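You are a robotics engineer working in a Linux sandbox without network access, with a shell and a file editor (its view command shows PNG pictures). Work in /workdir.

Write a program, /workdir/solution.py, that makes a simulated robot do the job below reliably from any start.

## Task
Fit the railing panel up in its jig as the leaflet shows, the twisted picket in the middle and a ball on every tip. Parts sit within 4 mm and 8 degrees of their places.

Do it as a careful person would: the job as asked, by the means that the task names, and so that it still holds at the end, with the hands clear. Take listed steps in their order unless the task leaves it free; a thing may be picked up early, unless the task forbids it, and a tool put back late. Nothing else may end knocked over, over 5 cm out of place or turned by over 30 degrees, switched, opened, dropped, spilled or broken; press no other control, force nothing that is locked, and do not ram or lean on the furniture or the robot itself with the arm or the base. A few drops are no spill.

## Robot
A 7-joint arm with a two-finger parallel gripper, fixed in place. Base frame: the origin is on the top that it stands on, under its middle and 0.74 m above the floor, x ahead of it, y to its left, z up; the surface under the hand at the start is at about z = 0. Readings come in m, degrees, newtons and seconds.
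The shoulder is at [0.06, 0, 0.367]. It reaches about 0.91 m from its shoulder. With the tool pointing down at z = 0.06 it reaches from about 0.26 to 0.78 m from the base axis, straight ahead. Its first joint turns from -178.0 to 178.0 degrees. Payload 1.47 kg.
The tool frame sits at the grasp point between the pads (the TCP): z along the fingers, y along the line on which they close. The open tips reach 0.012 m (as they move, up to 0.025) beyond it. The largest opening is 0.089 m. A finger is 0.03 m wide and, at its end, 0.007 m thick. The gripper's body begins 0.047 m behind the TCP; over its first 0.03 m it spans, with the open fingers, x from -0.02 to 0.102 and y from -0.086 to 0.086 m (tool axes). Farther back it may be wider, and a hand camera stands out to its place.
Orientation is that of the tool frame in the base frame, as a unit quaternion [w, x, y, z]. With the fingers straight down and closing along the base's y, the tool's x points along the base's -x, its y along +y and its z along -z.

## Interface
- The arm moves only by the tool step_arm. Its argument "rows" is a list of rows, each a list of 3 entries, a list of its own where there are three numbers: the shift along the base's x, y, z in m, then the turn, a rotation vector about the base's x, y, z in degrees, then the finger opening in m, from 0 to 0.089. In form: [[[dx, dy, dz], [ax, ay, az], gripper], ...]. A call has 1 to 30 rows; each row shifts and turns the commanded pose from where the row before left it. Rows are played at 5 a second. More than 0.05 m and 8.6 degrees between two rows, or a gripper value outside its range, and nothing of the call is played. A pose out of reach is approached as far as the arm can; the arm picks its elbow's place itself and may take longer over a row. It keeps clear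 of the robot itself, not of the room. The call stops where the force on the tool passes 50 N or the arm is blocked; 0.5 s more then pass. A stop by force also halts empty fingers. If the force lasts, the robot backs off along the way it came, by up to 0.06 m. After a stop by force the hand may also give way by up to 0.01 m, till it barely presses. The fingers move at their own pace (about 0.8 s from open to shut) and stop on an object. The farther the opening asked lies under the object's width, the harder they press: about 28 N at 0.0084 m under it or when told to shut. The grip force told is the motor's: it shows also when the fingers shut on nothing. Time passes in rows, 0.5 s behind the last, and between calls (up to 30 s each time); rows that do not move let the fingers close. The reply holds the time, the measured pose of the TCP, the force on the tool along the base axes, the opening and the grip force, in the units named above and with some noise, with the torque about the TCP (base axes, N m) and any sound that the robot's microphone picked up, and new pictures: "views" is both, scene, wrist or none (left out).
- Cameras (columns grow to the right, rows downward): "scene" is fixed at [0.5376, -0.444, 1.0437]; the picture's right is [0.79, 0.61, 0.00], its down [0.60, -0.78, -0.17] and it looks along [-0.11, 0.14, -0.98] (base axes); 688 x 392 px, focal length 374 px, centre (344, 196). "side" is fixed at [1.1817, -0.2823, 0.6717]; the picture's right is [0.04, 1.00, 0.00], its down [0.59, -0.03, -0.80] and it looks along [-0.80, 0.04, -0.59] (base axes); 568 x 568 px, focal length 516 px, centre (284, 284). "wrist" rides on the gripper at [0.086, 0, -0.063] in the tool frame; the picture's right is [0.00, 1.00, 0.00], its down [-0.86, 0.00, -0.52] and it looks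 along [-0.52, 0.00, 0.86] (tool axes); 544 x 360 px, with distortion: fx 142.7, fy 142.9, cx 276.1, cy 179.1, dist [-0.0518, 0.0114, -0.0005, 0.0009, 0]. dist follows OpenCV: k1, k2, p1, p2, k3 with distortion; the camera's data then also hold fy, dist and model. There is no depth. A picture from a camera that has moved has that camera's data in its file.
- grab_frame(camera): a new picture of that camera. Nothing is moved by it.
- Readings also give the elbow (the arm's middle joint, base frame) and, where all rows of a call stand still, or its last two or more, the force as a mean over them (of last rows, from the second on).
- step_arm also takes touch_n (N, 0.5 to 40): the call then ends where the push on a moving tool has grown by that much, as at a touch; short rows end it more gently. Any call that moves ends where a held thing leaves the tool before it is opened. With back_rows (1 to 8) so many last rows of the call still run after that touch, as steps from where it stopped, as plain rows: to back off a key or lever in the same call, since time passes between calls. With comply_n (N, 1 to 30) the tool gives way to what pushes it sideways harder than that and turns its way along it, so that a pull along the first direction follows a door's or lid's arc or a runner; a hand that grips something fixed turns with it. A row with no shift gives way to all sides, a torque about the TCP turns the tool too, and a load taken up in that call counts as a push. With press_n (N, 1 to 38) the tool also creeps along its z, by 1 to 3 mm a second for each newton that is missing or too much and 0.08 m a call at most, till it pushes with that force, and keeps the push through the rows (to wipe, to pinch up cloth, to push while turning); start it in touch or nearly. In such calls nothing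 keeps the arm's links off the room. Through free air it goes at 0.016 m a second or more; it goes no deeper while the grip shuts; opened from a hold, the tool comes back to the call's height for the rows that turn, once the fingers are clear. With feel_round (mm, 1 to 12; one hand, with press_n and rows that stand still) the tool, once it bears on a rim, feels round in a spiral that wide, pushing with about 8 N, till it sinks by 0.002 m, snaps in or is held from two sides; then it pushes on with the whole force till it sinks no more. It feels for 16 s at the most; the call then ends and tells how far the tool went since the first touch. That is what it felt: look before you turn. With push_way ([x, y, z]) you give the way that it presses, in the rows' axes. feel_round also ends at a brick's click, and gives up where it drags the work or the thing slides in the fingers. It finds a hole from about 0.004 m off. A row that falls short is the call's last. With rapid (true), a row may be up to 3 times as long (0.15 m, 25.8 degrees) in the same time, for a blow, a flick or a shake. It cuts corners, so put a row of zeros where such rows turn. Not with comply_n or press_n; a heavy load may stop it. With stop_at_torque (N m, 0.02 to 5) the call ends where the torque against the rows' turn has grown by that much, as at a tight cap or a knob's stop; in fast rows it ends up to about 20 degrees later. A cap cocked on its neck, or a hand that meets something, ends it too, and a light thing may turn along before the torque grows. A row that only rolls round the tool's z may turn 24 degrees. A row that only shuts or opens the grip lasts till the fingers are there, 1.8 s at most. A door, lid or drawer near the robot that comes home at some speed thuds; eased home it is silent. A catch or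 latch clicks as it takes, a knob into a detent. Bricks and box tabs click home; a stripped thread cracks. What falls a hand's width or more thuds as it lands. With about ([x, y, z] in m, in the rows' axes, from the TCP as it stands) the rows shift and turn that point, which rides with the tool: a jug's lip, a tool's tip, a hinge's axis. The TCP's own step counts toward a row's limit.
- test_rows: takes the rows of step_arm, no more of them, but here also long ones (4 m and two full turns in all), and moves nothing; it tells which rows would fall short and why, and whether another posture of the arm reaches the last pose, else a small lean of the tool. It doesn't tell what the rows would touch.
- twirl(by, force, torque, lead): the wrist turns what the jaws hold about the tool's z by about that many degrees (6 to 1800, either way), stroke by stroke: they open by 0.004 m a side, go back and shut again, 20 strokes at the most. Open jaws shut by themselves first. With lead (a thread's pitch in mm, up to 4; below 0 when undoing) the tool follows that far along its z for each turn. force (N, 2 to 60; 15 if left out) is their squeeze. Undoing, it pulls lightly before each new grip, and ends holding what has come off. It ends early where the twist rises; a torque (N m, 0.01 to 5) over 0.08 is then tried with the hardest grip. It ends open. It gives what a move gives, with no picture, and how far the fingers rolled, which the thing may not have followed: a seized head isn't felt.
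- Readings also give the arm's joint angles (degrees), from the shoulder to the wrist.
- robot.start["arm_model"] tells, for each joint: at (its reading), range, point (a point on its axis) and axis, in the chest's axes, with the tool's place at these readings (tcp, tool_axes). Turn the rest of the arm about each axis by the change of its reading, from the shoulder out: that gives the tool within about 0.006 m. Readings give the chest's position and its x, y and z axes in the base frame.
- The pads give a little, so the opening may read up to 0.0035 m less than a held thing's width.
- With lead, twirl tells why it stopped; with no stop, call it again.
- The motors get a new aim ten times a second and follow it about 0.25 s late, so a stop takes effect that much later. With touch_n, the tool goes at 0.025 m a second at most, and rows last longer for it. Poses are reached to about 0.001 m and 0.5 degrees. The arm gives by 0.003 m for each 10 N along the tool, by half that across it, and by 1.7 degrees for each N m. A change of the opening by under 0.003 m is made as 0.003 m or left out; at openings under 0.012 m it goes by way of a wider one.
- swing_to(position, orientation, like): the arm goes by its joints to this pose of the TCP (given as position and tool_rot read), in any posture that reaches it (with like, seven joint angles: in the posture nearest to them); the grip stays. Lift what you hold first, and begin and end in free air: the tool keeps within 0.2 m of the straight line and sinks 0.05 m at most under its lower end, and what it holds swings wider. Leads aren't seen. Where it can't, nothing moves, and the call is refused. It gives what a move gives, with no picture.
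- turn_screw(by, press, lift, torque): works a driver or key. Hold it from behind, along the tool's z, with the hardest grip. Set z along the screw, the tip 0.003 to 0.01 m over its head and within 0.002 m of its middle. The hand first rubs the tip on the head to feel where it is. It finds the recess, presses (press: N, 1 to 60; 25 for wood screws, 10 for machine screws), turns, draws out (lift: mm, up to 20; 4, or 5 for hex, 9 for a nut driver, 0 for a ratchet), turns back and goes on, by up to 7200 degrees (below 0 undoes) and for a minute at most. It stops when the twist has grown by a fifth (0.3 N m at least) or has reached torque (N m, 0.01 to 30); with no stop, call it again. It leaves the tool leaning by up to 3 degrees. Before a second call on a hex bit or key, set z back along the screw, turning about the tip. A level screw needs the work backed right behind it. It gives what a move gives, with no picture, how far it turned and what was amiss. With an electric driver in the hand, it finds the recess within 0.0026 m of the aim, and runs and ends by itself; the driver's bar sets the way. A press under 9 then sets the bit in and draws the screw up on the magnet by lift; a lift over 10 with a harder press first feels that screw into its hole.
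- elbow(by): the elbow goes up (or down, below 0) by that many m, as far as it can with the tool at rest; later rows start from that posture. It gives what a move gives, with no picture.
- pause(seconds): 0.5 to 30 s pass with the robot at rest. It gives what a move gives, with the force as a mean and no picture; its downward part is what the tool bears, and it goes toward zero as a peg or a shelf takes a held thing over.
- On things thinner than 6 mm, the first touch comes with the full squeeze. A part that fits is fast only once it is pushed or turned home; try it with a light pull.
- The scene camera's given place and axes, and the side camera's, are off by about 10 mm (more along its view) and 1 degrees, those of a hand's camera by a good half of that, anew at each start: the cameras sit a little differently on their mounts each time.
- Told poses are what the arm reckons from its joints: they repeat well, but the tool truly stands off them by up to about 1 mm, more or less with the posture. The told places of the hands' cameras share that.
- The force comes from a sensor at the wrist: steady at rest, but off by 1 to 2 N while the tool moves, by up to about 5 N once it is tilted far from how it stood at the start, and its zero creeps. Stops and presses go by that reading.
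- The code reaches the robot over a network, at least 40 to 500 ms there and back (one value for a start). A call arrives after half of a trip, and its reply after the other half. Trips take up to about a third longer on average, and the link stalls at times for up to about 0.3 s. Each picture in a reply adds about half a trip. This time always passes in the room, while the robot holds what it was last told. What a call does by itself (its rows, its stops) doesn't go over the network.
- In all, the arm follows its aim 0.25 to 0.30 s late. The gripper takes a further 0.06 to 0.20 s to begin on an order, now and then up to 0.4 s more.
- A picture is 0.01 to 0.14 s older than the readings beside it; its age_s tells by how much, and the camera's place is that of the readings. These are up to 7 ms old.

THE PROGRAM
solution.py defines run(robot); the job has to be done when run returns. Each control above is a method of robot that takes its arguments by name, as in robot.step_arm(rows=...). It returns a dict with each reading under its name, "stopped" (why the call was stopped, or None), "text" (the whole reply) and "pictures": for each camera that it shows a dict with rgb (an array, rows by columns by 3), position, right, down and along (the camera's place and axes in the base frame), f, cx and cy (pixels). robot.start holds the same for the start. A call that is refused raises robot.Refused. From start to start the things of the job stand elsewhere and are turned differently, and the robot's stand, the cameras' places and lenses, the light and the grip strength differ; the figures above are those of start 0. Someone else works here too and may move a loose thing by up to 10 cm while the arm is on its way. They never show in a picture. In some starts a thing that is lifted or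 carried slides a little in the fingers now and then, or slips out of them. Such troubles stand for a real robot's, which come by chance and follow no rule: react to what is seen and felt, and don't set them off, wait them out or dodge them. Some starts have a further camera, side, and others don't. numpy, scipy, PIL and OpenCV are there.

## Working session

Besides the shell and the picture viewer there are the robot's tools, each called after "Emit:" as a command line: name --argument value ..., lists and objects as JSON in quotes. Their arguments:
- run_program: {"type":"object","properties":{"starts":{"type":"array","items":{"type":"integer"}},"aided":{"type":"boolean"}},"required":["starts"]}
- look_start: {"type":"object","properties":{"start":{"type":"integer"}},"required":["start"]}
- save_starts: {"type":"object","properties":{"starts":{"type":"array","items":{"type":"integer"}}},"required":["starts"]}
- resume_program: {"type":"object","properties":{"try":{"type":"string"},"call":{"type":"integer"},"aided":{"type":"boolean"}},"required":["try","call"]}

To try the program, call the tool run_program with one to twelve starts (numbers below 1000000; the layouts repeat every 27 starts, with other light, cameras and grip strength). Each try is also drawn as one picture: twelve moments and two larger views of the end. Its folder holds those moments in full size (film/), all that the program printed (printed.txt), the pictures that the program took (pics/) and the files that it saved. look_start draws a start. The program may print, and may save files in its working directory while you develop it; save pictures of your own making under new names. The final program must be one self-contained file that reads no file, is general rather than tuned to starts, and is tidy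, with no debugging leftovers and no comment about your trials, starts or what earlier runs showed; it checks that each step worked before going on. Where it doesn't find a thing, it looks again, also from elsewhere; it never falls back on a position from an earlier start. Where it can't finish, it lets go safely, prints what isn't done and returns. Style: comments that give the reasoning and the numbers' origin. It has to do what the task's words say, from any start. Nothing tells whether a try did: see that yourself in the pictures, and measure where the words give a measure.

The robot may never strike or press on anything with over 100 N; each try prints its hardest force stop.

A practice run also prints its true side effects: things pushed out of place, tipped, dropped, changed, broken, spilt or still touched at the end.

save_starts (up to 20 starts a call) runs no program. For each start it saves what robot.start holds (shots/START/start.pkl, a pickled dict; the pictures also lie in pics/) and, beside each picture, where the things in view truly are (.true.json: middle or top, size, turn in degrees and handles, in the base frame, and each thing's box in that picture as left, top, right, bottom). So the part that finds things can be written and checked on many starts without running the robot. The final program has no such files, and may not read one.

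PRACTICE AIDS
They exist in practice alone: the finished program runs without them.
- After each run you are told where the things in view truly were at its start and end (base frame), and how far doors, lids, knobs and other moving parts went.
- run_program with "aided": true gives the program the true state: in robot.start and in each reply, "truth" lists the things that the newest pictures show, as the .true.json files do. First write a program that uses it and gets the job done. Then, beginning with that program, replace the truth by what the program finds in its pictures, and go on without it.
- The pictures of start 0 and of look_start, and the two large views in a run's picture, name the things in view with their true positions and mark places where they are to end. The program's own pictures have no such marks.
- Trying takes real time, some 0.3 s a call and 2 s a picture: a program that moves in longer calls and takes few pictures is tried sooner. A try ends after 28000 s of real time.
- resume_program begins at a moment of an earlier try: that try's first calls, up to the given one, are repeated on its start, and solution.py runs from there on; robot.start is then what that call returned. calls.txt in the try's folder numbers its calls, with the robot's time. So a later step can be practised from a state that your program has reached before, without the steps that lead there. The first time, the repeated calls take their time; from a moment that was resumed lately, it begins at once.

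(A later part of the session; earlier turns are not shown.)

```bash
cd /workdir && cat dev/src/38_room.py; cat dev/debug.py dev/opt.py dev/show.sh dev/post.py
```

```text
# --------------------------------------------------------------------------------------------
# Keeping clear
# --------------------------------------------------------------------------------------------

# Spheres along the forearm: how far back from the wrist, and how far it bows out to the right there.
FOREARM = ((0, 0), (0, 0.02), (0.05, 0), (0.05, 0.04), (0.1, 0.02), (0.1, 0.065), (0.15, 0.065), (0.2, 0.05),
           (0.25, 0.02), (0.3, 0))
RAKE = 0.07  # how far a hemmed-in thing is drawn out: the hand's half width


@lru_cache(maxsize=None)
def hand_spheres(opening):
    """The hand as spheres in the tool's frame: x, y, z, radius, and the room to leave round each.

    The sizes are the data sheet's; the fingers' linkage draws in as they shut.
    """
    inner, tip = opening / 2, tip_reach(opening)
    spheres = []
    for side in (-1, 1):
        spheres += [(x, side * (inner + r), tip - back, r, 0.004) for x in (-0.01, 0, 0.01)
                    for back, r in ((0.005, 0.004), (0.015, 0.005), (0.027, 0.006))]
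        spheres += [(0, side * (inner + 0.008), tip - 0.045, 0.014, 0.008),
                    (0, side * (0.7 * inner + 0.035), -0.066, 0.02, 0.01)]
    spheres += [(x, y, -0.063, 0.017, 0.01) for x in (0.03, 0.06, 0.086) for y in (-0.015, 0.015)]
    spheres += [(0.06, 0, -0.11, 0.03, 0.01)] + [(0, 0, z, 0.043, 0.015) for z in (-0.11, -0.15, -0.2, -0.25)]
    return np.array(spheres)


class Room:
    """The free space over the table."""

    LEVELS = np.arange(0.005, 0.275, 0.005)

    def __init__(self, arm, survey, heights):
        self.arm, self.survey = arm, survey
        # For each level, how far it is across the table to something that rises so high.
        self.across = np.array([distance_to(heights > level - 0.003) for level in self.LEVELS])

    def clearance(self, points):
        over = np.maximum(points[..., 2, None] - self.LEVELS, 0)
        return np.hypot(np.moveaxis(self.survey.under(self.across, points), 0, -1), over).min(-1)

    def ease(self, poses, opening, held=None):
        """For each tool pose: 1 or more with room to spare, 0 at a touch, less if out of reach."""
        tcp, axes = np.array([pose.p for pose in poses]), np.array([pose.R for pose in poses])
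        spheres = np.array([hand_spheres(width) for width in np.broadcast_to(opening, len(poses)).round(3)])
        if held:
            spheres = np.hstack([spheres, [[(*point, 0.002, 0.01) for point in held.points[::3]]] * len(poses)])
        wrist, elbow = self.arm.links(tcp, axes[:, :, 2])
        forearm = unit(wrist - elbow)
        right = unit(np.cross(wrist - self.arm.shoulder, EZ))
        links = np.stack([wrist - back * forearm + bow * right for back, bow in FOREARM], 1)
        centres = np.hstack([tcp[:, None] + spheres[..., :3] @ axes.transpose(0, 2, 1), links])
        radii, margins = np.vstack([spheres[0, :, 3:], [(0.044, 0.02)] * len(FOREARM)]).T
        # Finger tips and the held part may come down to the table; nothing else may.
        above = np.where(radii > 0.01, centres[..., 2], np.inf)
        down, aside = (np.sum(axes[:, :, 2] * way, 1) for way in (np.cross(forearm, right), right))
        return np.min([
            ((np.minimum(self.clearance(centres), above) - radii) / margins).min(1),
            (self.arm.spare_reach(wrist) - 0.003) / 0.005,
            # Close to the base the elbow goes back, where there is a wall from 0.2 m on.
            (np.sum((elbow - self.arm.shoulder) * np.cross(EZ, right), 1) + 0.14) / 0.04,
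            # A wrist that is nearly straight (sine of its bend), or bent upwards, flips over.
            (np.hypot(down, aside) - 0.14) / 0.17,
            (135 - np.degrees(np.arctan2(np.abs(aside), down))) / 15], 0)

    def route(self, start, goal, opening, held):
        """Up, across and down: no higher than needed, since a part that slips falls that far."""
        routes = []
        for z in np.arange(max(start.p[2], goal.p[2]), max(start.p[2], 0.36) + 0.001, 0.02):
            corners = [start, self.arm.drawn_in(start.at(z)), self.arm.drawn_in(goal.at(z)), goal]
            path = [pose for leg in zip(corners, corners[1:]) for pose in between(*leg, 0.01, 6)]
            ease = self.ease(path, opening, held)
            # The two ends are given; the route has to be no worse than they are.
            routes.append((ease.min() - min(ease[0], ease[-1], 1), corners[1:]))
            if routes[-1][0] > -0.05:
                break
        return max(routes, key=lambda route: route[0])[1]

    def ways_to_rake(self, thing):
        """Directions in which a long thing can be drawn towards open table, the most promising first."""
        line, along = thing.line(15), unit(thing.axis * [1, 1, 0])

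        def merit(way):
            blocked = np.mean(self.clearance(np.array([line + k * RAKE * way for k in (0.3, 0.65, 1)])) < 0.001)
            return np.minimum(self.clearance((line + RAKE * way) * [1, 1, 0]), 0.08).mean() - 0.3 * blocked

        ways = [turn(EZ, angle) @ along for angle in range(0, 360, 90)]
        return sorted((way for way in ways if merit(way) > merit(0 * way) + 0.005), key=merit, reverse=True)


def top_grip(thing, R, gap=0.0015):
    """The tool's pose to take a thing with those tool axes, the finger tips that far over its underside.

    A leaning hand takes it towards the low edge of the pads, which are 30 mm wide.
    """
    points = thing.points
    underside = points[np.linalg.norm((points - thing.middle)[:, :2], axis=1) < 0.03, 2].min()
    pose = Pose(thing.middle + 0.009 * R[2, 0] * R[:, 0], R)
    lowest = pose([[x, 0, tip_reach(thing.kind.width)] for x in (-0.015, 0.015)])[:, 2].min()
    return pose.moved(R[:, 2] * max(underside + gap - lowest, 0) / R[2, 2])


def grips(thing):
    """Ways to take a thing from above, as (cost, tool pose). Cheap: no lean, camera facing the base."""
    leans, on_end = (0, 8, 16, 22, 28, 35, 42), thing.on_end
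    if thing.kind in BARS and on_end:
        # By the upper 50 mm, the camera facing along the jig, clear of the rack's other bars.
        return [(lean, Pose(thing.pose([0, 0, 0.066]), hand(heading(thing.pose.R[:, 0]), lean))) for lean in leans]
    shifts = [0] if thing.kind in FITTINGS else [0, -0.03, 0.03]
    # What is thick enough can be taken with one finger over the jig.
    gaps = [0.0015, JIG_TOP + 0.0025] if np.ptp(thing.points[:, 2]) > 0.0195 else [0.0015]
    offsets = [0]
    if thing.kind in FITTINGS:  # One that has fallen may be taken end to end, and a sphere askew.
        offsets = range(0, 180, 15) if on_end else [0, 90] if thing.kind is SHOE else [0, 90, -15, 15, -30, 30]
    options = []
    for offset, side, lean, shift, gap in product(offsets, (0, 180), leans + (-20,), shifts, gaps):
        yaw = offset + side + heading(thing.middle if on_end else thing.axis)
        facing = abs(wrap(yaw - heading(thing.middle) - 180))
        cost = abs(lean) + 0.1 * facing + 1000 * (abs(shift) + gap - gaps[0]) + 0.3 * abs(offset) * (not on_end)
        if facing < 160 or not on_end:
            options.append((cost, top_grip(thing, hand(yaw, lean), gap).moved(shift * thing.axis)))
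    return options


def rakes(thing, way):
    """Where to set the shut fingers down to draw a long thing that way: behind it, or else on top of it."""
    points, options = thing.points - thing.middle, []
    half_height = np.max(points @ np.cross(thing.axis, unit(np.cross(EZ, thing.axis))))
    behind = [0, np.max(points @ way) + 0.004] if abs(way @ thing.axis) < 0.5 else [0]
    for shift, back, yaw, lean in product((0, -0.04, 0.04, -0.07, 0.07), behind, range(0, 360, 90), (0, -20, 20, 35, 50)):
        R = hand(heading(way) + yaw, lean)
        # The corner of the tips that is lowest, or else foremost.
        corner = min((R @ [x, y, tip_reach(0)] for x in (-0.015, 0.015) for y in (-0.007, 0.007)),
                     key=lambda corner: corner @ (EZ - 0.01 * way))
        spot = thing.middle + shift * thing.axis + half_height * EZ - back * way
        options.append((0.5 * abs(lean) + 400 * abs(shift) + 25 * (not back), Pose(spot - corner, R)))
    return options


def slanted_grips(thing):
    """Ways to take a fallen thing so that it can be turned on end.

    The quarter turn is split as 55 and -35 degrees of lean: more of either meets the table.
    """
    axis = thing.pose.R[:, 2]
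    if axis[2] < -0.8:  # a shoe on its head
        return [(0.1 * abs(offset), top_grip(thing, hand(heading(thing.middle) + 180 + offset, 50)))
                for offset in range(-120, 121, 30)]
    if thing.kind in BARS:  # either end may become the top
        return [(0, top_grip(thing, hand(heading(end * axis), 55)).moved(0.068 * end * axis)) for end in (-1, 1)]
    return [(0, top_grip(thing, hand(heading(axis), 55)))]


def way_out(thing, pose):
    """The tool's path as it lifts a thing that it took at that pose.

    A bar that is taken by one end would swing in the pads: it is reared with its foot on the table.
    """
    if thing.kind not in BARS or pose.R[2, 2] < -0.65:
        return [pose, pose.moved(0.04 * retreat(thing, pose))]
    up = thing.axis * np.sign(thing.axis @ (pose.p - thing.middle))
    foot = thing.middle - 0.09 * up
    turns = [turn(unit(np.cross(up, EZ)), angle) for angle in np.linspace(0, np.degrees(np.arccos(up[2])), 10)]
    path = [Pose(pose.p, R @ pose.R).at((foot + R @ (pose.p - foot))[2]) for R in turns]
    return path + [path[-1].moved(0.04 * EZ)]


def grip_width(thing, R):
    """How wide a thing is between the jaws of a tool with those axes."""
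    if thing.kind in RAILS or abs(thing.axis @ R[:, 1]) > 0.8:
        return np.ptp(thing.points @ R[:, 1])
    return thing.kind.width


def open_width(thing, R):
    """Room to spare on each side: 6 mm beside the rails, which may lie close, and 8 mm or more elsewhere."""
    return grip_width(thing, R) + (0.012 if thing.kind in RAILS else 0.02 if thing.kind in BARS else 0.016)


def retreat(thing, pose):
    """The way back from a grip: along the fingers, but straight up from the rack."""
    return EZ if thing.kind in BARS and thing.upright else -pose.R[:, 2]


def squared(held):
    """A thing in the tool's frame once the jaws have centred it and squared it to the pads."""
    kind, R = held.kind, held.pose.R
    # Friction holds a rail that is rolled by over 13 degrees as it is, and so a fitting taken end to end.
    if abs(R[1, 2]) < (0.22 if kind in RAILS else 0.8):
        z = unit(R[:, 2] * [1, 0, 1])
        R = np.column_stack([np.cross(EY, z), EY, z])
    pose = Pose(held.middle - R @ kind.solids[0].middle, R)
    across = Thing(kind, pose).points[:, 1]
    return Thing(kind, pose.moved(-(across.min() + across.max()) / 2 * EY))


def upright_lean(held):
    """The lean of the hand that brings the held thing upright."""
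    x, _, z = hand(0) @ held.pose.R[:, 2]
    return -np.degrees(np.arctan2(x, z))


def can_stand(held):
    return abs(held.pose.R[1, 2]) < 0.2 and -39 < upright_lean(held) < 47


def can_fit(held):
    """A fitting is turned on its tip, which a hand that leans far cannot do between its neighbours."""
    return can_stand(held) and (held.kind not in FITTINGS or -8 < upright_lean(held) < 25)


def setting_axes(held):
    """Tool axes at yaw 0 for setting the held thing down: on end if the hand can lean that far."""
    if held.kind in RAILS:  # On its narrow side the tube tips over from 34 degrees on.
        x, _, z = hand(0) @ held.axis
        return hand(0, np.degrees(np.arctan(z / x))) @ turn(EX, 40 if abs(held.pose.R[1, 2]) > 0.8 else 0)
    if abs(held.pose.R[1, 2]) > 0.8:
        return hand(0)
    lean = upright_lean(held)
    return hand(0, lean if can_stand(held) else lean - np.sign(lean) * (80 if held.kind is LARGE else 90))


# ---- development only ----
import pickle, sys, time
np.set_printoptions(suppress=True, linewidth=170, precision=1)
LOG = []; CALLS = [0]; OUT = open('dbg.txt', 'w'); DROP = globals().get('DROP', 0); RESUME = globals().get('RESUME')
_KINDS = {'tube': TUBE, 'flat': FLAT, 'post': POST, 'plain': PLAIN, 'twisted': TWISTED, 'shoe': SHOE, 'large': LARGE, 'small': SMALL}
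_print = print
def print(*a): _print(*a, file=OUT, flush=True); a[0].startswith('Trying') or _print(*a)
def _things(r):
    t = r.get('truth'); return (t['things'] if isinstance(t, dict) else t) or []
def _true(r, kind, p):
    ts = [t for t in _things(r) if any(k in t['name'] and alike(K) is alike(kind) for k, K in _KINDS.items())]
    return min(ts, key=lambda t: np.linalg.norm(np.array(t['centre']) - p)) if ts else None
def _centre(t):
    return t.pose([0, 0, {SHOE: .0115, LARGE: .026, SMALL: .0205}.get(t.kind, 0)])
def _err(r, t):
    tr = _true(r, t.kind, _centre(t))
    return '' if not tr else 'err%s tilt %s' % ((_centre(t) - tr['centre']) * 1000, tr['tilt'])
def _p(*a): _print('[c%d v%d]' % (CALLS[0], len(LOG) - 1), *a, file=OUT, flush=True)
def _d(t): return '%s%s%s %.2f' % (t.kind.name[:5], str(np.round(t.middle * 1000).astype(int)).replace('  ', ' '), '' if t.upright else '(z%.2f h%.0f)' % (t.pose.R[2, 2], heading(t.axis)), t.score)
def _pose(p): return '%s y%.0f l%.0f' % (np.round(p.p * 1000).astype(int), tool_yaw(p), np.degrees(np.arcsin(p.R[2, 0]))) if p else None
def _pack(t): return t and (t.kind.name, t.pose.p, t.pose.R)
class _Robot:
    def __init__(s, r): s.r = r; s.start = r.start; s.Refused = r.Refused
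    def __getattr__(s, n):
        def f(**k):
            CALLS[0] += 1; r = getattr(s.r, n)(**k)
            if n == 'test_rows':
                if 'would fall short' in r: _p('TEST', r['text'][:150])
                return r
            for l in r['text'].split('\n'):
                if (':' not in l or 'heard' in l or 'sound' in l) and l.strip(): _p('TEXT', n, l[:200])
            if r['stopped'] and 'touch_n' not in k and 'stop_at_torque' not in k: _p('STOP', n, r['stopped'][:100])
            return r
        return f
_iip = is_in_place
def is_in_place(view, thing, others):
    lean = 0.7 * (thing.kind in BARS); seen = refine([view], thing, [1.5, 1.5, 1, lean, lean, 0], (3, 2, 1.5), others=others); ok = _iip(view, thing, others)
    _p('   inplace' if ok else '   NOT IN PLACE', '%.2f' % seen.score, thing.kind.name, (seen.middle - thing.middle) * 1000); return ok
_Job = Job
class Job(_Job):
    def __init__(s, robot):
        if RESUME:
            robot.start.update({k: v for k, v in RESUME['start'].items() if k not in robot.start})
            robot.start['pictures'] = robot.step_arm(rows=[[[0, 0, 0], [0, 0, 0], min(robot.start['grip_width'], .089)]], views='wrist')['pictures']
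        super().__init__(_Robot(robot)); global JOB; JOB = s
        s.rng = np.random.default_rng(int(robot.start['pictures']['wrist']['rgb'].sum()) + int(DROP * 1000)); s.dropped = set()
    def view(s):
        r = s.arm.reply; f = sys._getframe(1)
        while f.f_code.co_name in ('look', '<listcomp>', 'look_from'): f = f.f_back
        LOG.append(dict(tag=f.f_code.co_name, pic=r['pictures']['wrist'], p=s.arm.pose.p, R=s.arm.pose.R, g=s.arm.width, truth=_things(r), q=r['joint angles'], elbow=r['elbow'], call=CALLS[0],
                        held=_pack(s.held), fitted=[(k.name, h) for k, h in s.fitted], loose=[_pack(t) for t in s.loose]))
        s.last = r
        return super().view()
    def find_jig(s):
        if RESUME:
            R = RESUME; s.jig = Pose(*R['jig']); s.eye.mount = Pose(*R['mount']); s.eye.wood = np.array(R['wood'], np.float32); s.first_clutter = np.zeros((350, 510))
            s.fitted = {st for st in STEPS if [st[0].name, st[1]] in R['fitted']}; s.arm.first_pose = Pose(*R['first'])
            s.arm.behind, s.arm.aside = R['wrist']
            s.arm.go(s.arm.aim.moved(-0.05 * s.arm.aim.R[:, 2]), step=0.015); return
        super().find_jig(); _p('jig', s.jig.p * 1000, '%.2f' % heading(s.jig.R[:, 0]), 'mount', (s.eye.mount.p - s.eye.told.p) * 1000)
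    def look_round(s, *a):
        t0 = time.process_time(); old = list(s.loose); super().look_round(*a)
        _p('ROUND %.0fs' % (time.process_time() - t0), 'kept %d of %d;' % (sum(t in s.loose for t in old), len(old)), 'missing %d;' % (len(s.open_steps) - len(s.loose)), '; '.join(_d(t) for t in s.loose if t not in old))
        seen = {}
        for l in LOG[-8:]: seen.update({(t['name'], tuple(t['centre'])): t for t in l['truth']})
        for t in seen.values():
            if any(k in t['name'] for k in _KINDS) and min([np.linalg.norm(_centre(x) - t['centre']) for x in s.loose + s.panel(s.fitted)]) > .006: _p('   UNSEEN', t['name'], t['centre'], t['yaw'], t['tilt'])
    def choose_grip(s, t):
        c, p = super().choose_grip(t); _p('FETCH t=%.0f' % s.arm.reply['time'], _d(t), 'cost %.0f' % c, _pose(p)); return c, p
    def approach(s, t, p):
        if sys._getframe(1).f_code.co_name == 'rake': _p('RAKE', _pose(p))
        return super().approach(t, p)
    def track(s, view, thing, pose):
        seen = fit_closely(view, thing, [other for other in s.loose if other.distance(thing.middle) < 0.1]); LOG[-1]['thing'] = _pack(thing)
        _p('   track %.2f' % seen.score, 'holes %.2f roll %.0f' % (holes_match([view], seen), np.degrees(np.arcsin(seen.pose.R[2, 1]))) if thing.kind in RAILS else '', 'd', (seen.middle - thing.middle) * 1000, _err(s.last, seen))
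        return super().track(view, thing, pose)
    def identify(s, t, k):
        _p('   width %.1f' % (s.arm.width * 1000)); return super().identify(t, k)
    def look(s, *g):
        s.lv = super().look(*g); return s.lv
    def measure(s):
        g0 = s.held.pose; super().measure(); view = s.lv; g = s.held.pose; sup = refine_held([view], s.held.kind, g0, (1.5, 0.5, 3, 0.3, 3, 0.5))[1]
        _p('   held %.2f' % sup, 'd', (g.p - g0.p) * 1000, rotvec(g.R @ g0.R.T), _err(s.last, Thing(s.held.kind, view.tool @ g)))
    def cruise(s, goal):
        if s.held and sys._getframe(1).f_code.co_name.startswith('fit') and s.held.kind not in s.dropped and s.rng.random() < DROP:
            s.dropped.add(s.held.kind); rows = []; a = s.arm.aim
            for b in s.room().route(a, goal, s.arm.opening, s.held): rows += s.arm.rows(a, b, .035, 8); a = b
            k = s.rng.integers(0, min(len(rows), 28)); s.arm.opening = s.arm.width + .012
            rows = rows[:k + 2]
            for r in rows[k:]: r[2] = s.arm.opening
            s.arm.read(s.robot.step_arm(rows=rows)); s.arm.aim = s.arm.pose; s.arm.go(rest=3); _p('DROP', s.held.kind.name, _pose(s.arm.pose)); raise Mishap('test drop')
        super().cruise(goal)
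    def set_down(s, avoid=None):
        t0 = time.process_time(); super().set_down(avoid); _p('LAID %.0fs' % (time.process_time() - t0), _d(s.laid))
    def check_hold(s):
        who = sys._getframe(1)
        if who.f_code.co_name in ('insert', 'fit_round', 'set_down'):
            l = who.f_locals; ref = l.get('home') or l.get('on_tip') or l.get('pose')
            _p('   %s' % who.f_code.co_name, l.get('peck', ''), 'dz %.1f' % ((s.arm.pose.p[2] - ref.p[2]) * 1000), _pose(s.arm.pose))
        super().check_hold()
_run = run
def run(robot):
    try: _run(robot)
    finally:
        _p('END t=%.0f cpu=%.0f' % (JOB.arm.reply['time'], time.process_time()))
        pickle.dump(LOG, open('log.pkl', 'wb')); a = JOB.arm
        if JOB.jig: pickle.dump(dict(jig=(JOB.jig.p, JOB.jig.R), mount=(JOB.eye.mount.p, JOB.eye.mount.R), wood=JOB.eye.wood, first=(a.first_pose.p, a.first_pose.R), wrist=(a.behind, a.aside),
                                     start={k: robot.start[k] for k in ('arm_model', 'chest position')}), open('cal.pkl', 'wb'))
DROP = 0.0
#!/bin/bash
# show.sh run : the log without routine lines
f=/workdir/runs/$1/dbg.txt
grep -v "   track 0.[6-9]\|   track 1.0\|   width\|   inplace 0.[5-9]\|   inplace 1\|   held 0.[6-9]\|insert (0, 0) dz -\?[0-3]\.\|fit_round (0, 0) dz -[6-9]\.\|fit_round (0, 0) dz -1[0-9]\|set_down  dz -\?[0-2]\." $f | grep -v "FETCH.*cost [0-9] \|FETCH.*cost [1-7][0-9] .*l[0-4][0-9]\?$\|ROUND.*kept 0 of 0; missing 0\|^Trying again: stopped in row [0-9]*: the held"| sed 's/; the commanded pose is now the measured one//; s/  */ /g' | cut -c1-${2:-170}
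from lib import *
L=pickle.load(open(f'/workdir/runs/{sys.argv[1]}/log.pkl','rb'))
for i in eval(sys.argv[2]):
    l=L[i]; P=Pose(l['p'],l['R']); sh=np.array([.06,0,.367]); out=unit((P([0,0,-.26])-sh)*[1,1,0]); e=np.array(l['elbow'])-sh
    print(i,'c%d'%l['call'],l['tag'][:7],np.round(l['p']*1000).astype(int),'y%.0f l%.0f'%(tool_yaw(P),np.degrees(np.arcsin(P.R[2,0]))),np.round(l['q']).astype(int),'elbow out %.0f side %.0f'%(e@out*1000,e@np.cross(EZ,out)*1000))
```

```bash
cd /workdir && sed -n 1,270p dev/src/40_job.py
```

```text
# --------------------------------------------------------------------------------------------
# The job
# --------------------------------------------------------------------------------------------

# The leaflet's steps: a part and its hole, counted from the middle and away from the robot.
# Large balls come before their small neighbours stand in the way of the fingers.
STEPS = ((TUBE, 0), (POST, 2), (POST, -2), (PLAIN, -1), (TWISTED, 0), (PLAIN, 1), (SHOE, 1), (SHOE, -1),
         (FLAT, 0), (LARGE, -2), (LARGE, 2), (SMALL, -1), (SMALL, 0), (SMALL, 1))
FITTED_AT = {TUBE: 0.018, FLAT: 0.172, SHOE: TUBE_TOP, LARGE: FLAT_TOP, SMALL: FLAT_TOP,
             **dict.fromkeys(BARS, 0.098)}

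# Where to look from: the TCP along, across and over the jig's middle, then yaw and lean.
FIRST_LOOK = (-0.03, 0, 0.28, 180, 20)
JIG_LOOKS = ((0, -0.055, 0.09, 270), (0.06, 0, 0.08, 180), (0, 0.055, 0.09, 90), (-0.06, 0, 0.08, 0))
TABLE_LOOKS = ((0, -0.04, 0.28, 180, 20), (0.17, 0.08, 0.28, 180, 25), (0.17, -0.12, 0.28, 180, 25),
               (0.24, 0.06, 0.28, 90, 20), (-0.04, 0.02, 0.28, 90, 20))
RACK_LOOKS = ((-0.2, -0.03, 0.26, 180), (-0.2, -0.06, 0.26, 135), (-0.19, -0.03, 0.26, 0))
PLACE_LOOKS = ((0, 0.27, 90), (-0.07, 0.25, 90, -15))  # level with a hole
# Each look round is shifted against the one before, so that what was hidden shows.
LOOK_SHIFTS = ((0, 0, 0), (0.04, -0.04, 0.02), (-0.02, 0.03, 0))

# Spots to try, in steps along and across the jig, when a part does not go in where it was aimed.
PECKS = ((0, 0), (1, 0), (-1, 0), (0, 1), (0, -1), (2, 0), (-2, 0))


class Job:
    def __init__(self, robot):
        self.robot, self.arm = robot, Arm(robot)
        self.eye = Eye(self.arm.pose, robot.start["pictures"]["wrist"])
        self.jig = self.jig_views = self.survey = self.clutter = self.first_clutter = None
        self.fitted, self.loose = set(), []  # steps that are done; things still to be fitted
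        self.held = None  # the thing in the jaws, with its pose in the tool's frame
        self.way_out = []  # the tool's poses as it took that thing, to put it back by
        self.laid = None  # the thing that was last set down
        self.under_way = None  # the step that has been begun and is not yet seen to be done
        self.failures = []  # things, and grips on them, that came to nothing
        self.look_shifts = cycle(LOOK_SHIFTS)

    @property
    def open_steps(self):
        return [step for step in STEPS if step not in self.fitted]

    def in_panel(self, kind, hole):
        return Thing(kind, self.jig @ Pose([PITCH * hole, 0, FITTED_AT[kind]]))

    def panel(self, steps):
        return [Thing(JIG, self.jig), *(self.in_panel(*step) for step in steps)]

    def room(self, without=None, steps=None):
        """The free space with those steps done; by default, as things stand."""
        things = self.panel(steps or self.fitted) + [thing for thing in self.loose if thing is not without]
        return Room(self.arm, self.survey, np.maximum(self.clutter, self.survey.heights(things)))

    def over_jig(self, u, v, z, yaw, lean=0):
        return self.jig @ Pose([u, v, z], hand(yaw, lean))

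    # ---- Looking ---------------------------------------------------------------------------

    def view(self):
        return View(self.eye, self.arm.reply["pictures"]["wrist"], self.arm.pose.p, self.arm.width)

    def look(self, *goals):
        self.arm.travel(*goals, rest=2, views="wrist")
        view = self.view()
        self.arm.straighten()
        return view

    def look_from(self, places, shift=(0, 0, 0)):
        """Views from above everything that stands on the table."""
        poses = [self.over_jig(*place).moved(shift) for place in places]
        if self.arm.aim.p[2] < 0.26:
            self.arm.travel(self.arm.drawn_in(self.arm.aim.at(0.28)))
        return [self.look(pose) for pose in poses]

    def find_jig(self):
        """Look where the fixed cameras show a blue plate, then all round; calibrate on the plate."""
        fixed = [Picture(picture) for name, picture in self.robot.start["pictures"].items() if name != "wrist"]
        hints = sorted((plate for picture in fixed for plate in blue_plates(picture)), key=lambda plate: plate[0])
        spots = [pose.p for misfit, pose in hints if misfit < 0.15]
        spots += [turn(EZ, heading(self.arm.pose.p) + angle) @ [0.45, 0, 0] for angle in (0, 40, -40, 80, -80)]
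        self.arm.opening = 0.089  # Wide open, the fingers hide the least.
        for spot in spots:
            self.arm.swing_over(spot)
            plates = blue_plates(self.look())
            if not plates or plates[0][0] > 0.1:
                continue
            self.jig = plates[0][1]
            views = self.jig_views = [self.look(self.over_jig(*FIRST_LOOK))]
            self.eye.wood = wood_colour(views[0], self.jig)
            self.jig = min(blue_plates(views[0]) + plates[:1], key=lambda plate: plate[0])[1]
            self.arm.travel(self.over_jig(0, -0.055, 0.2, 270))
            views += [self.look(self.over_jig(*place)) for place in JIG_LOOKS]
            self.jig, support = calibrate(views, self.jig)
            if support > 0.5:
                return
        raise Mishap("the jig was not found")

    def failures_on(self, thing):
        return sum(alike(failed.kind) is alike(thing.kind) and failed.distance(thing.middle) < 0.02
                   for failed, _ in self.failures)

    def look_round(self, credit=0.0):
        """Find all the parts that are not yet fitted, and what else is in the way.

        `credit` is added to the scores: what is accepted on credit is still checked from close by.
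        """
        self.arm.opening = 0.089
        views = self.look_from(TABLE_LOOKS + RACK_LOOKS, self.jig.R @ next(self.look_shifts))
        first = self.first_clutter is None
        if first:  # Views from afar settle the plate's direction best.
            self.jig = calibrate(self.jig_views + views[:len(TABLE_LOOKS)], self.jig)[0]
        survey = self.survey = Survey(views, self.jig)
        wanted = Counter(alike(kind) for kind, _ in self.open_steps)
        panel, before, self.loose = self.panel(self.fitted), self.loose, []

        def add(found):
            for thing in found:
                # What stood there from the start and was no part then is less likely to be one now.
                old = 0 if first else np.mean(survey.under(self.first_clutter, thing.points) > 0)
                thing.score += credit - 0.03 * self.failures_on(thing) - 0.15 * old
            chosen = select(found, wanted, self.loose + panel[1:])
            wanted.subtract(alike(thing.kind) for thing in chosen)
            self.loose += chosen

        add([survey.still_there(thing, panel + before) for thing in before])
        if wanted[POST] + wanted[PLAIN]:
            add(Survey(views[-4:], self.jig).standing_bars(self.jig([-0.26, 0, 0]), panel + self.loose))
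        for kinds in (RAILS, BARS):
            kinds = [kind for kind in kinds if wanted[alike(kind)]]
            if kinds:
                add(survey.long_parts(kinds, panel + self.loose))
        add([thing for kind in FITTINGS if wanted[kind] for thing in survey.fittings(kind, panel + self.loose)])
        self.clutter = survey.clutter(panel + self.loose)
        if first:
            self.first_clutter = self.clutter

    def inspect(self, step):
        """Look at a step's place and note whether its part is in. Returns the part if it is perched there."""
        (kind, hole), thing, views = step, self.in_panel(*step), []
        others = [bar for bar in self.panel(self.fitted - {step}) if bar.kind in BARS and kind not in RAILS
                  and not bar.meets(thing.pose.at(0.1).p)]
        self.arm.opening = 0.06
        self.fitted.add(step)
        for place in PLACE_LOOKS:
            self.cruise(self.over_jig(PITCH * hole, *place))
            views.append(self.look())
            if is_in_place(views[-1], thing, others):
                return None
        self.fitted.discard(step)
        return perched(views, thing, others)

    def find(self, kind):
        """A loose part of that kind. Of the pickets, the one nearest the base, as the rest hem it in."""
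        for credit in (None, 0, 0.08, 0.16):
            if credit is not None:
                self.look_round(credit)
            found = [thing for thing in self.loose if alike(thing.kind) is alike(kind)]
            if found:
                return self.laid if self.laid in found else min(found, key=lambda thing: np.hypot(*thing.middle[:2]))
        return None

    # ---- Taking and leaving ----------------------------------------------------------------

    def cruise(self, goal):
        self.arm.travel(*self.room().route(self.arm.aim, goal, self.arm.opening, self.held))
        self.arm.straighten()

    def rank(self, thing, options, room, way=None):
        """Grips, or rakes that go that way, with their costs, the cheapest first. A touch costs 100."""
        costs, poses = zip(*options)
        paths = [[pose.moved(back * retreat(thing, pose)) for back in (0.12, 0.06)]
                 + (way_out(thing, pose)[::3] if way is None else [pose, pose.moved(RAKE * way)]) for pose in poses]
        openings = [open_width(thing, pose.R) if way is None else 0 for pose in poses]
        ease = np.min([room.ease(step, openings) for step in zip(*paths)], 0)
        costs = costs + 100 * np.maximum(1 - ease, 0)
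        for _, failed in self.failures:
            costs += [30 * (np.linalg.norm(pose.p - failed.p) < 0.02
                            and np.linalg.norm(rotvec(pose.R @ failed.R.T)) < 25) for pose in poses]
        return sorted(zip(costs, poses), key=lambda option: option[0])

    def choose_grip(self, thing):
        """A slanted grip for a fallen thing if there is room for one, or else one from above, with its cost.

        A bar is first laid out by its middle, where the jaws can tell whether it is twisted.
        """
        room = self.room(without=thing)
        options = [option for option in self.rank(thing, grips(thing), room)[:12] if option[0] < 200]
        if not thing.upright and (thing.kind in FITTINGS or thing.kind in BARS and thing is self.laid):
            options = [option for option in self.rank(thing, slanted_grips(thing), room) if option[0] < 30] + options
        for cost, pose in options:
            if self.arm.can_reach(pose.moved(0.12 * retreat(thing, pose)), *way_out(thing, pose)):
                return cost, pose
        return np.inf, None

    def track(self, view, thing, pose):
        """Check in a close view that the thing is still there, and correct the tool's pose to suit."""
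        seen = fit_closely(view, thing, [other for other in self.loose if other.distance(thing.middle) < 0.1])
        # Between the fingers a silver ball scores as little as 0.3; bare table scores under 0.1.
        if (seen.score < 0.22 or np.linalg.norm(seen.middle - thing.middle) > 0.012
                or thing.kind in RAILS and seen.upright and holes_match([view], seen) < 0.35):
            raise Mishap(f"the {thing.kind.name} is not where it was")
        if thing.kind in BARS and thing.upright:  # Seen end on, it is placed worse than from afar.
            return thing, pose
        spin = turn(EZ, 0 if thing.on_end else heading(seen.axis) - heading(thing.axis))
        return seen, top_grip(seen, spin @ pose.R).moved(spin @ (pose.p - top_grip(thing, pose.R).p))

    def approach(self, thing, pose):
        """Go to 40 mm short of a pose at a thing, looking on the way, since someone may move it."""
        self.failures.append((thing, pose))
        self.cruise(pose.moved(0.12 * retreat(thing, pose)))
        self.loose.remove(thing)
        for distance in (0.12, 0.06):
            thing, pose = self.track(self.look(pose.moved(distance * retreat(thing, pose))), thing, pose)
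        self.arm.settle(pose.moved(0.04 * retreat(thing, pose)))
        return thing, pose

    def rake(self, thing):
        """Draw a long thing out to where the jaws fit round it. Returns False if there is no way to."""
        arm, room = self.arm, self.room(without=thing)
        options = [(cost + 20 * i, pose, way) for i, way in enumerate(room.ways_to_rake(thing))
                   for cost, pose in self.rank(thing, rakes(thing, way), room, way)[:4] if cost < 130]
        for _, pose, way in sorted(options, key=lambda option: option[0]):
            if arm.can_reach(pose.moved(0.12 * retreat(thing, pose)), pose, pose.moved(RAKE * way)):
                break
        else:
            return False
        arm.opening = 0.06  # Shut fingers would hide it.
        thing, pose = self.approach(thing, pose)
        arm.jaws(0)
        arm.feel(pose.p + 0.003 * EZ - arm.aim.p, 4, step=4 * MM) or arm.feel(-0.02 * EZ, 3)
        arm.go(arm.aim.moved(RAKE * way), step=4 * MM, press_n=7, push_way=[0, 0, -1])
        arm.aim = arm.pose
        arm.travel(arm.aim.moved(0.05 * retreat(thing, pose)), step=0.015)
        self.look_round()
        return True

    def fetch(self, thing, pose):
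        """Take a thing up with the tool at about that pose."""
        arm, known = self.arm, thing is self.laid
        arm.opening = open_width(thing, pose.R)
        thing, pose = self.approach(thing, pose)
        arm.feel(-0.04 * retreat(thing, pose), 5, step=4 * MM, rest=2, views="wrist")
        if np.linalg.norm(arm.pose.p - pose.p) > 0.005:
            raise Mishap(f"the fingers met something beside the {thing.kind.name}")
        if np.linalg.norm(self.track(self.view(), thing, pose)[1].p - arm.pose.p) > 0.006:
            raise Mishap(f"the {thing.kind.name} is not between the fingers")
        # 8.4 mm under the width gives the full squeeze.
        arm.jaws(grip_width(thing, pose.R) - 0.012 if thing.kind is not TWISTED else 0)
        self.held, self.way_out = self.identify(thing, known), way_out(thing, arm.aim)
        self.failures = [(failed, grip) for failed, grip in self.failures if failed.distance(thing.middle) > 0.02]
        arm.travel(*self.way_out[1:], step=0.012, pace=5)
        self.check_hold()

    def identify(self, thing, known):
        """What the jaws hold, going by its width, with its pose in the tool's frame."""
        width, kind, grip = self.arm.width, thing.kind, self.arm.pose.inv() @ thing.pose
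        if alike(kind) is PLAIN and not known:
            kind = TWISTED if width > 0.0135 else PLAIN
        if kind in BARS and grip.R[2, 2] > 0:  # The end nearer the hand becomes the top.
            grip = grip @ Pose(R=turn(EY, 180))
        held = squared(Thing(kind, grip))
        # A shoe may be caught by its neck, and the twisted picket by its plain end.
        short = grip_width(held, np.eye(3)) - width
        if not self.arm.holds or not -0.003 < short < {SHOE: 0.009, TWISTED: 0.005}.get(kind, 0.0035):
            raise Mishap(f"the jaws closed to {width / MM:.0f} mm, which is no {kind.name}")
        return held

    def check_hold(self):
```

```bash
cd /workdir && sed -n 271,520p dev/src/40_job.py
```

```text
        if not self.arm.holds:
            raise Mishap(f"the {self.held.kind.name} slipped out")

    def measure(self):
        """Update where the held thing sits. Between the pads it can sink, and swing about the jaws' line."""
        view = self.look()
        self.check_hold()
        grip, support = refine_held([view], self.held.kind, self.held.pose, (1.5, 0.5, 3, 0.3, 3, 0.5))
        if support > 0.45:
            self.held.pose = grip

    def release(self):
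        arm = self.arm
        arm.jaws(arm.width + 0.014)
        self.held, self.way_out = None, []
        arm.travel(arm.drawn_in(arm.aim.moved(0.06 * EZ)), step=0.015)

    def is_handy(self, thing, room):
        """Whether a thing can be taken, in that room, in a way that gets it nearer to being fitted."""
        fallen = not thing.upright and thing.kind not in RAILS
        return self.rank(thing, slanted_grips(thing) if fallen else grips(thing), room)[0][0] < 20

    def set_down(self, avoid=None):
        """Leave the held thing on the nearest bare spot from which it will be handy, well off `avoid`."""
        arm, survey, kind, grip = self.arm, self.survey, self.held.kind, self.held.pose
        now, later = self.room(), self.room(steps=STEPS if kind in FITTINGS else None)
        # The bars travel in lanes on both sides of the jig.
        spots = [spot for spot in survey.grid[::10, ::10][now.across[0][::10, ::10] > 0.03]
                 if kind not in FITTINGS or max(np.abs(self.jig.inv()(spot)[:2]) - [0.23, 0.095]) > 0]
        spots = [spot for spot in spots if not avoid or avoid.distance(spot) > 0.12]
        # The arm works best up to 0.62 m from its base.
        here = arm.aim(self.held.middle) * [1, 1, 0]
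        here *= min(1, 0.62 / np.linalg.norm(here))
        spots.sort(key=lambda spot: np.linalg.norm(spot - here))
        axes = [self.jig.R @ turn(EZ, yaw) @ setting_axes(self.held) for yaw in range(0, 360, 30)]
        axes.sort(key=lambda R: np.linalg.norm(rotvec(R @ arm.aim.R.T)))
        for spot, R in product(spots[:250], axes):
            thing = resting(kind, spot, R @ grip.R)
            pose = thing.pose @ grip.inv()
            if kind in RAILS:  # It falls flat when it is let go.
                thing = resting(kind, spot, turn(EZ, heading(thing.axis)))
            if (now.clearance(thing.points * [1, 1, 0]).min() > (0.025 if kind in FITTINGS else 0.012)
                    and now.ease([pose, pose.moved(0.06 * EZ)], arm.width + 0.014).min() >= 1
                    and self.is_handy(thing, later) and arm.can_reach(pose.moved(0.06 * EZ), pose)):
                break
        else:
            raise Mishap(f"there is no room to set the {kind.name} down")
        self.cruise(pose.moved(0.04 * EZ))
        arm.travel(pose.moved(0.012 * EZ))
        arm.feel(-0.02 * EZ, 3)
        self.check_hold()
        if arm.pose.p[2] > pose.p[2] + 0.009:
            raise Mishap(f"something is in the way of the {kind.name}")
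        self.release()
        self.laid = thing
        self.loose.append(thing)

    def recover(self):
        """After a mishap: put back what is still held, and back away with open jaws."""
        arm = self.arm
        if self.held and arm.holds:
            arm.go(arm.aim.moved(0.03 * EZ), step=0.01)
            self.cruise(self.way_out[-1])
            arm.go(*self.way_out[-2::-1], step=0.004, pace=4, touch_n=6)
        if arm.holds:
            arm.jaws(arm.width + 0.014)
        self.held, self.way_out = None, []
        arm.go(arm.aim.moved(-0.05 * arm.aim.R[:, 2]), step=0.015)

    # ---- Fitting ---------------------------------------------------------------------------

    def holding(self, position, yaw):
        """The tool's pose that holds the part upright at that place, turned so against the jig."""
        return Pose(position, self.jig.R @ turn(EZ, yaw)) @ self.held.pose.inv()

    def insert(self, goal, yaw, step, slack):
        """Lower a rail or bar to its place; it is in if it comes within `slack` of the full depth.

        It starts 28 mm up, for 20 mm of engagement and room for what it may have sunk in the jaws.
        """
        arm, home = self.arm, self.holding(goal, yaw)
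        for peck in PECKS:
            above = home.moved(self.jig.R @ [*(step * np.array(peck)), 0.028])
            arm.settle(above)
            arm.feel(-0.036 * EZ, 8)
            self.check_hold()
            if arm.pose.p[2] < home.p[2] + slack:
                return True
            arm.travel(arm.aim.at(above.p[2]), step=0.01)
        return False

    def fit_rail(self, goal, _):
        # A rail fits either way round: it keeps the way that is nearer.
        yaw = 180 * round(heading(self.jig.R.T @ self.arm.aim.R @ self.held.axis) / 180)
        self.cruise(self.holding(goal + 0.04 * EZ, yaw))
        self.measure()
        # The jig leaves the tube about 1 mm of play; the tips' tapers leave the flat rail more.
        return self.insert(goal, yaw, *((1.2 * MM, 0.006) if self.held.kind is TUBE else (1.5 * MM, 0.009)))

    def fit_bar(self, goal, attempt):
        # A bar that was reared has the camera down beside it, and the wrist far out to that side.
        room, yaws = self.room(), (0, 90, 270, 180)
        ease = np.minimum(*(room.ease([self.holding(goal + z * EZ, yaw) for yaw in yaws], self.arm.width + 0.014)
                            for z in (0, 0.07)))
        yaw = yaws[np.argmax(np.minimum(ease, 1))]
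        # Its foot shows well only against bare wood: look at it in a lane beside the jig.
        side = {90: 1, 270: -1}.get(yaw, np.sign(self.jig.inv()(self.arm.aim.p)[1]) * (-1) ** attempt)
        self.cruise(self.holding(goal + self.jig.R @ [0, 0.06 * side, 0.06], yaw))
        self.measure()
        self.arm.travel(self.holding(goal + 0.05 * EZ, yaw))
        return self.insert(goal, yaw, 2.5 * MM, 0.009)

    def fit_round(self, goal, _):
        """Put a shoe or ball on a tip. Its hole is square: turn it under a light push until it drops."""
        arm, tip = self.arm, Pose(goal).at(TIP).p
        self.cruise(self.holding(tip + 0.065 * EZ, 30))
        self.measure()
        on_tip = self.holding(tip, 30)
        for peck in PECKS[:5]:
            above = on_tip.moved(self.jig.R @ [*(2 * MM * np.array(peck)), 0.006])
            arm.settle(above)
            arm.feel(-0.018 * EZ, 2)
            # Askew, it sinks 2 to 3 mm on the taper; in line, a ball sinks 12 mm and a shoe on and on.
            for _ in range(3):
                left = 110 - rotvec(arm.pose.R @ on_tip.R.T)[2]
                if left < 10:
                    break
                if arm.pose.p[2] > on_tip.p[2] - 0.006 and any(
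                        arm.twist(self.held.pose.p, left / 2) for _ in range(2)):
                    arm.twist(self.held.pose.p, -4)
                # A shoe is led down as far as the hand can follow; it slides the rest.
                arm.feel((on_tip.p[2] - 0.05 - arm.aim.p[2]) * EZ, 7)
                self.check_hold()
                if arm.pose.p[2] < on_tip.p[2] - 0.008:
                    return True
            arm.travel(arm.aim.at(above.p[2] + 0.004), step=0.01)
        return False

    def fit(self):
        """Fit the held part at the first open step of its kind, measuring it anew after each failure."""
        kind = self.held.kind
        step = next((step for step in self.open_steps if step[0] is kind), None)
        if not step:
            raise Mishap(f"no {kind.name} is wanted")
        self.under_way = step
        how = self.fit_rail if kind in RAILS else self.fit_bar if kind in BARS else self.fit_round
        if not any(how(self.in_panel(*step).pose.p, attempt) for attempt in range(3)):
            raise Mishap(f"the {kind.name} does not go in")
        self.fitted.add(step)
        self.release()
        self.confirm(step)

    def confirm(self, step):
        self.under_way = step
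        self.inspect(step)
        if step not in self.fitted:
            raise Mishap(f"the {step[0].name} is not in its place")
        self.under_way = None

    def clear_round(self, thing):
        """Move away the nearest part that hems a thing in. Returns False if there is none to move."""
        for other in sorted(self.loose, key=lambda other: thing.distance(other.middle)):
            if other is not thing and other.kind in FITTINGS and thing.distance(other.middle) < 0.1:
                cost, pose = self.choose_grip(other)
                if cost < 100:
                    self.fetch(other, pose)
                    self.set_down(avoid=thing)
                    return True
        return False

    def advance(self):
        """Handle one part. Returns False if the part that is due cannot be found."""
        kind, awkward = self.open_steps[0][0], []
        if len(self.fitted) == 1:
            # Once the bars stand, the arm cannot reach low over them: fetch far fittings nearer now.
            awkward = [thing for thing in self.loose if thing.kind in FITTINGS
                       and not (thing.upright and self.is_handy(thing, self.room(thing, STEPS)))]
        thing = min(awkward, key=lambda thing: np.hypot(*thing.middle[:2])) if awkward else self.find(kind)
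        if not thing:
            return False
        cost, pose = self.choose_grip(thing)
        if cost + 40 * self.failures_on(thing) > 110 and not (thing.kind in BARS and thing.on_end):
            if thing.kind not in FITTINGS and self.rake(thing) or self.clear_round(thing):
                return True
        if not pose:
            self.failures.append((thing, Pose()))
            self.loose.remove(thing)
            raise Mishap(f"the {thing.kind.name} is out of reach")
        self.fetch(thing, pose)
        if awkward or not can_fit(self.held):
            self.set_down()
        else:
            self.fit()
        return True

    def take_stock(self):
        """After a mishap. A part that fell over its place may have gone in, or be perched there."""
        self.recover()
        self.laid = self.under_way and self.inspect(self.under_way)
        if self.under_way in self.fitted:
            self.under_way = None
        self.look_round()
        if self.laid:
            self.loose.append(self.laid)

    def build(self):
        self.find_jig()
        self.look_round()
        troubled = False
        # The panel takes 14 parts; the rest of the rounds are for moving parts and for mishaps.
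        for _ in range(60):
            try:
                if troubled:
                    self.take_stock()
                troubled = False
                if not self.open_steps:
                    # The balls only sit on their tips: see that none has been brushed off since.
                    for step in STEPS[-5:]:
                        self.confirm(step)
                    return
                if not self.advance():
                    return
            except Mishap as mishap:
                print("Trying again:", mishap)
                troubled = True

    def withdraw(self):
        self.recover()
        self.arm.go(self.arm.drawn_in(self.arm.aim.at(0.36)))


def run(robot):
    job = Job(robot)
    try:
        job.build()
    except (Mishap, robot.Refused) as trouble:
        print("Stopped:", trouble)
    job.withdraw()
    if job.open_steps:
        print("Not fitted:", ", ".join(kind.name for kind, _ in job.open_steps))
    else:
        print("The panel is fitted up.")
```

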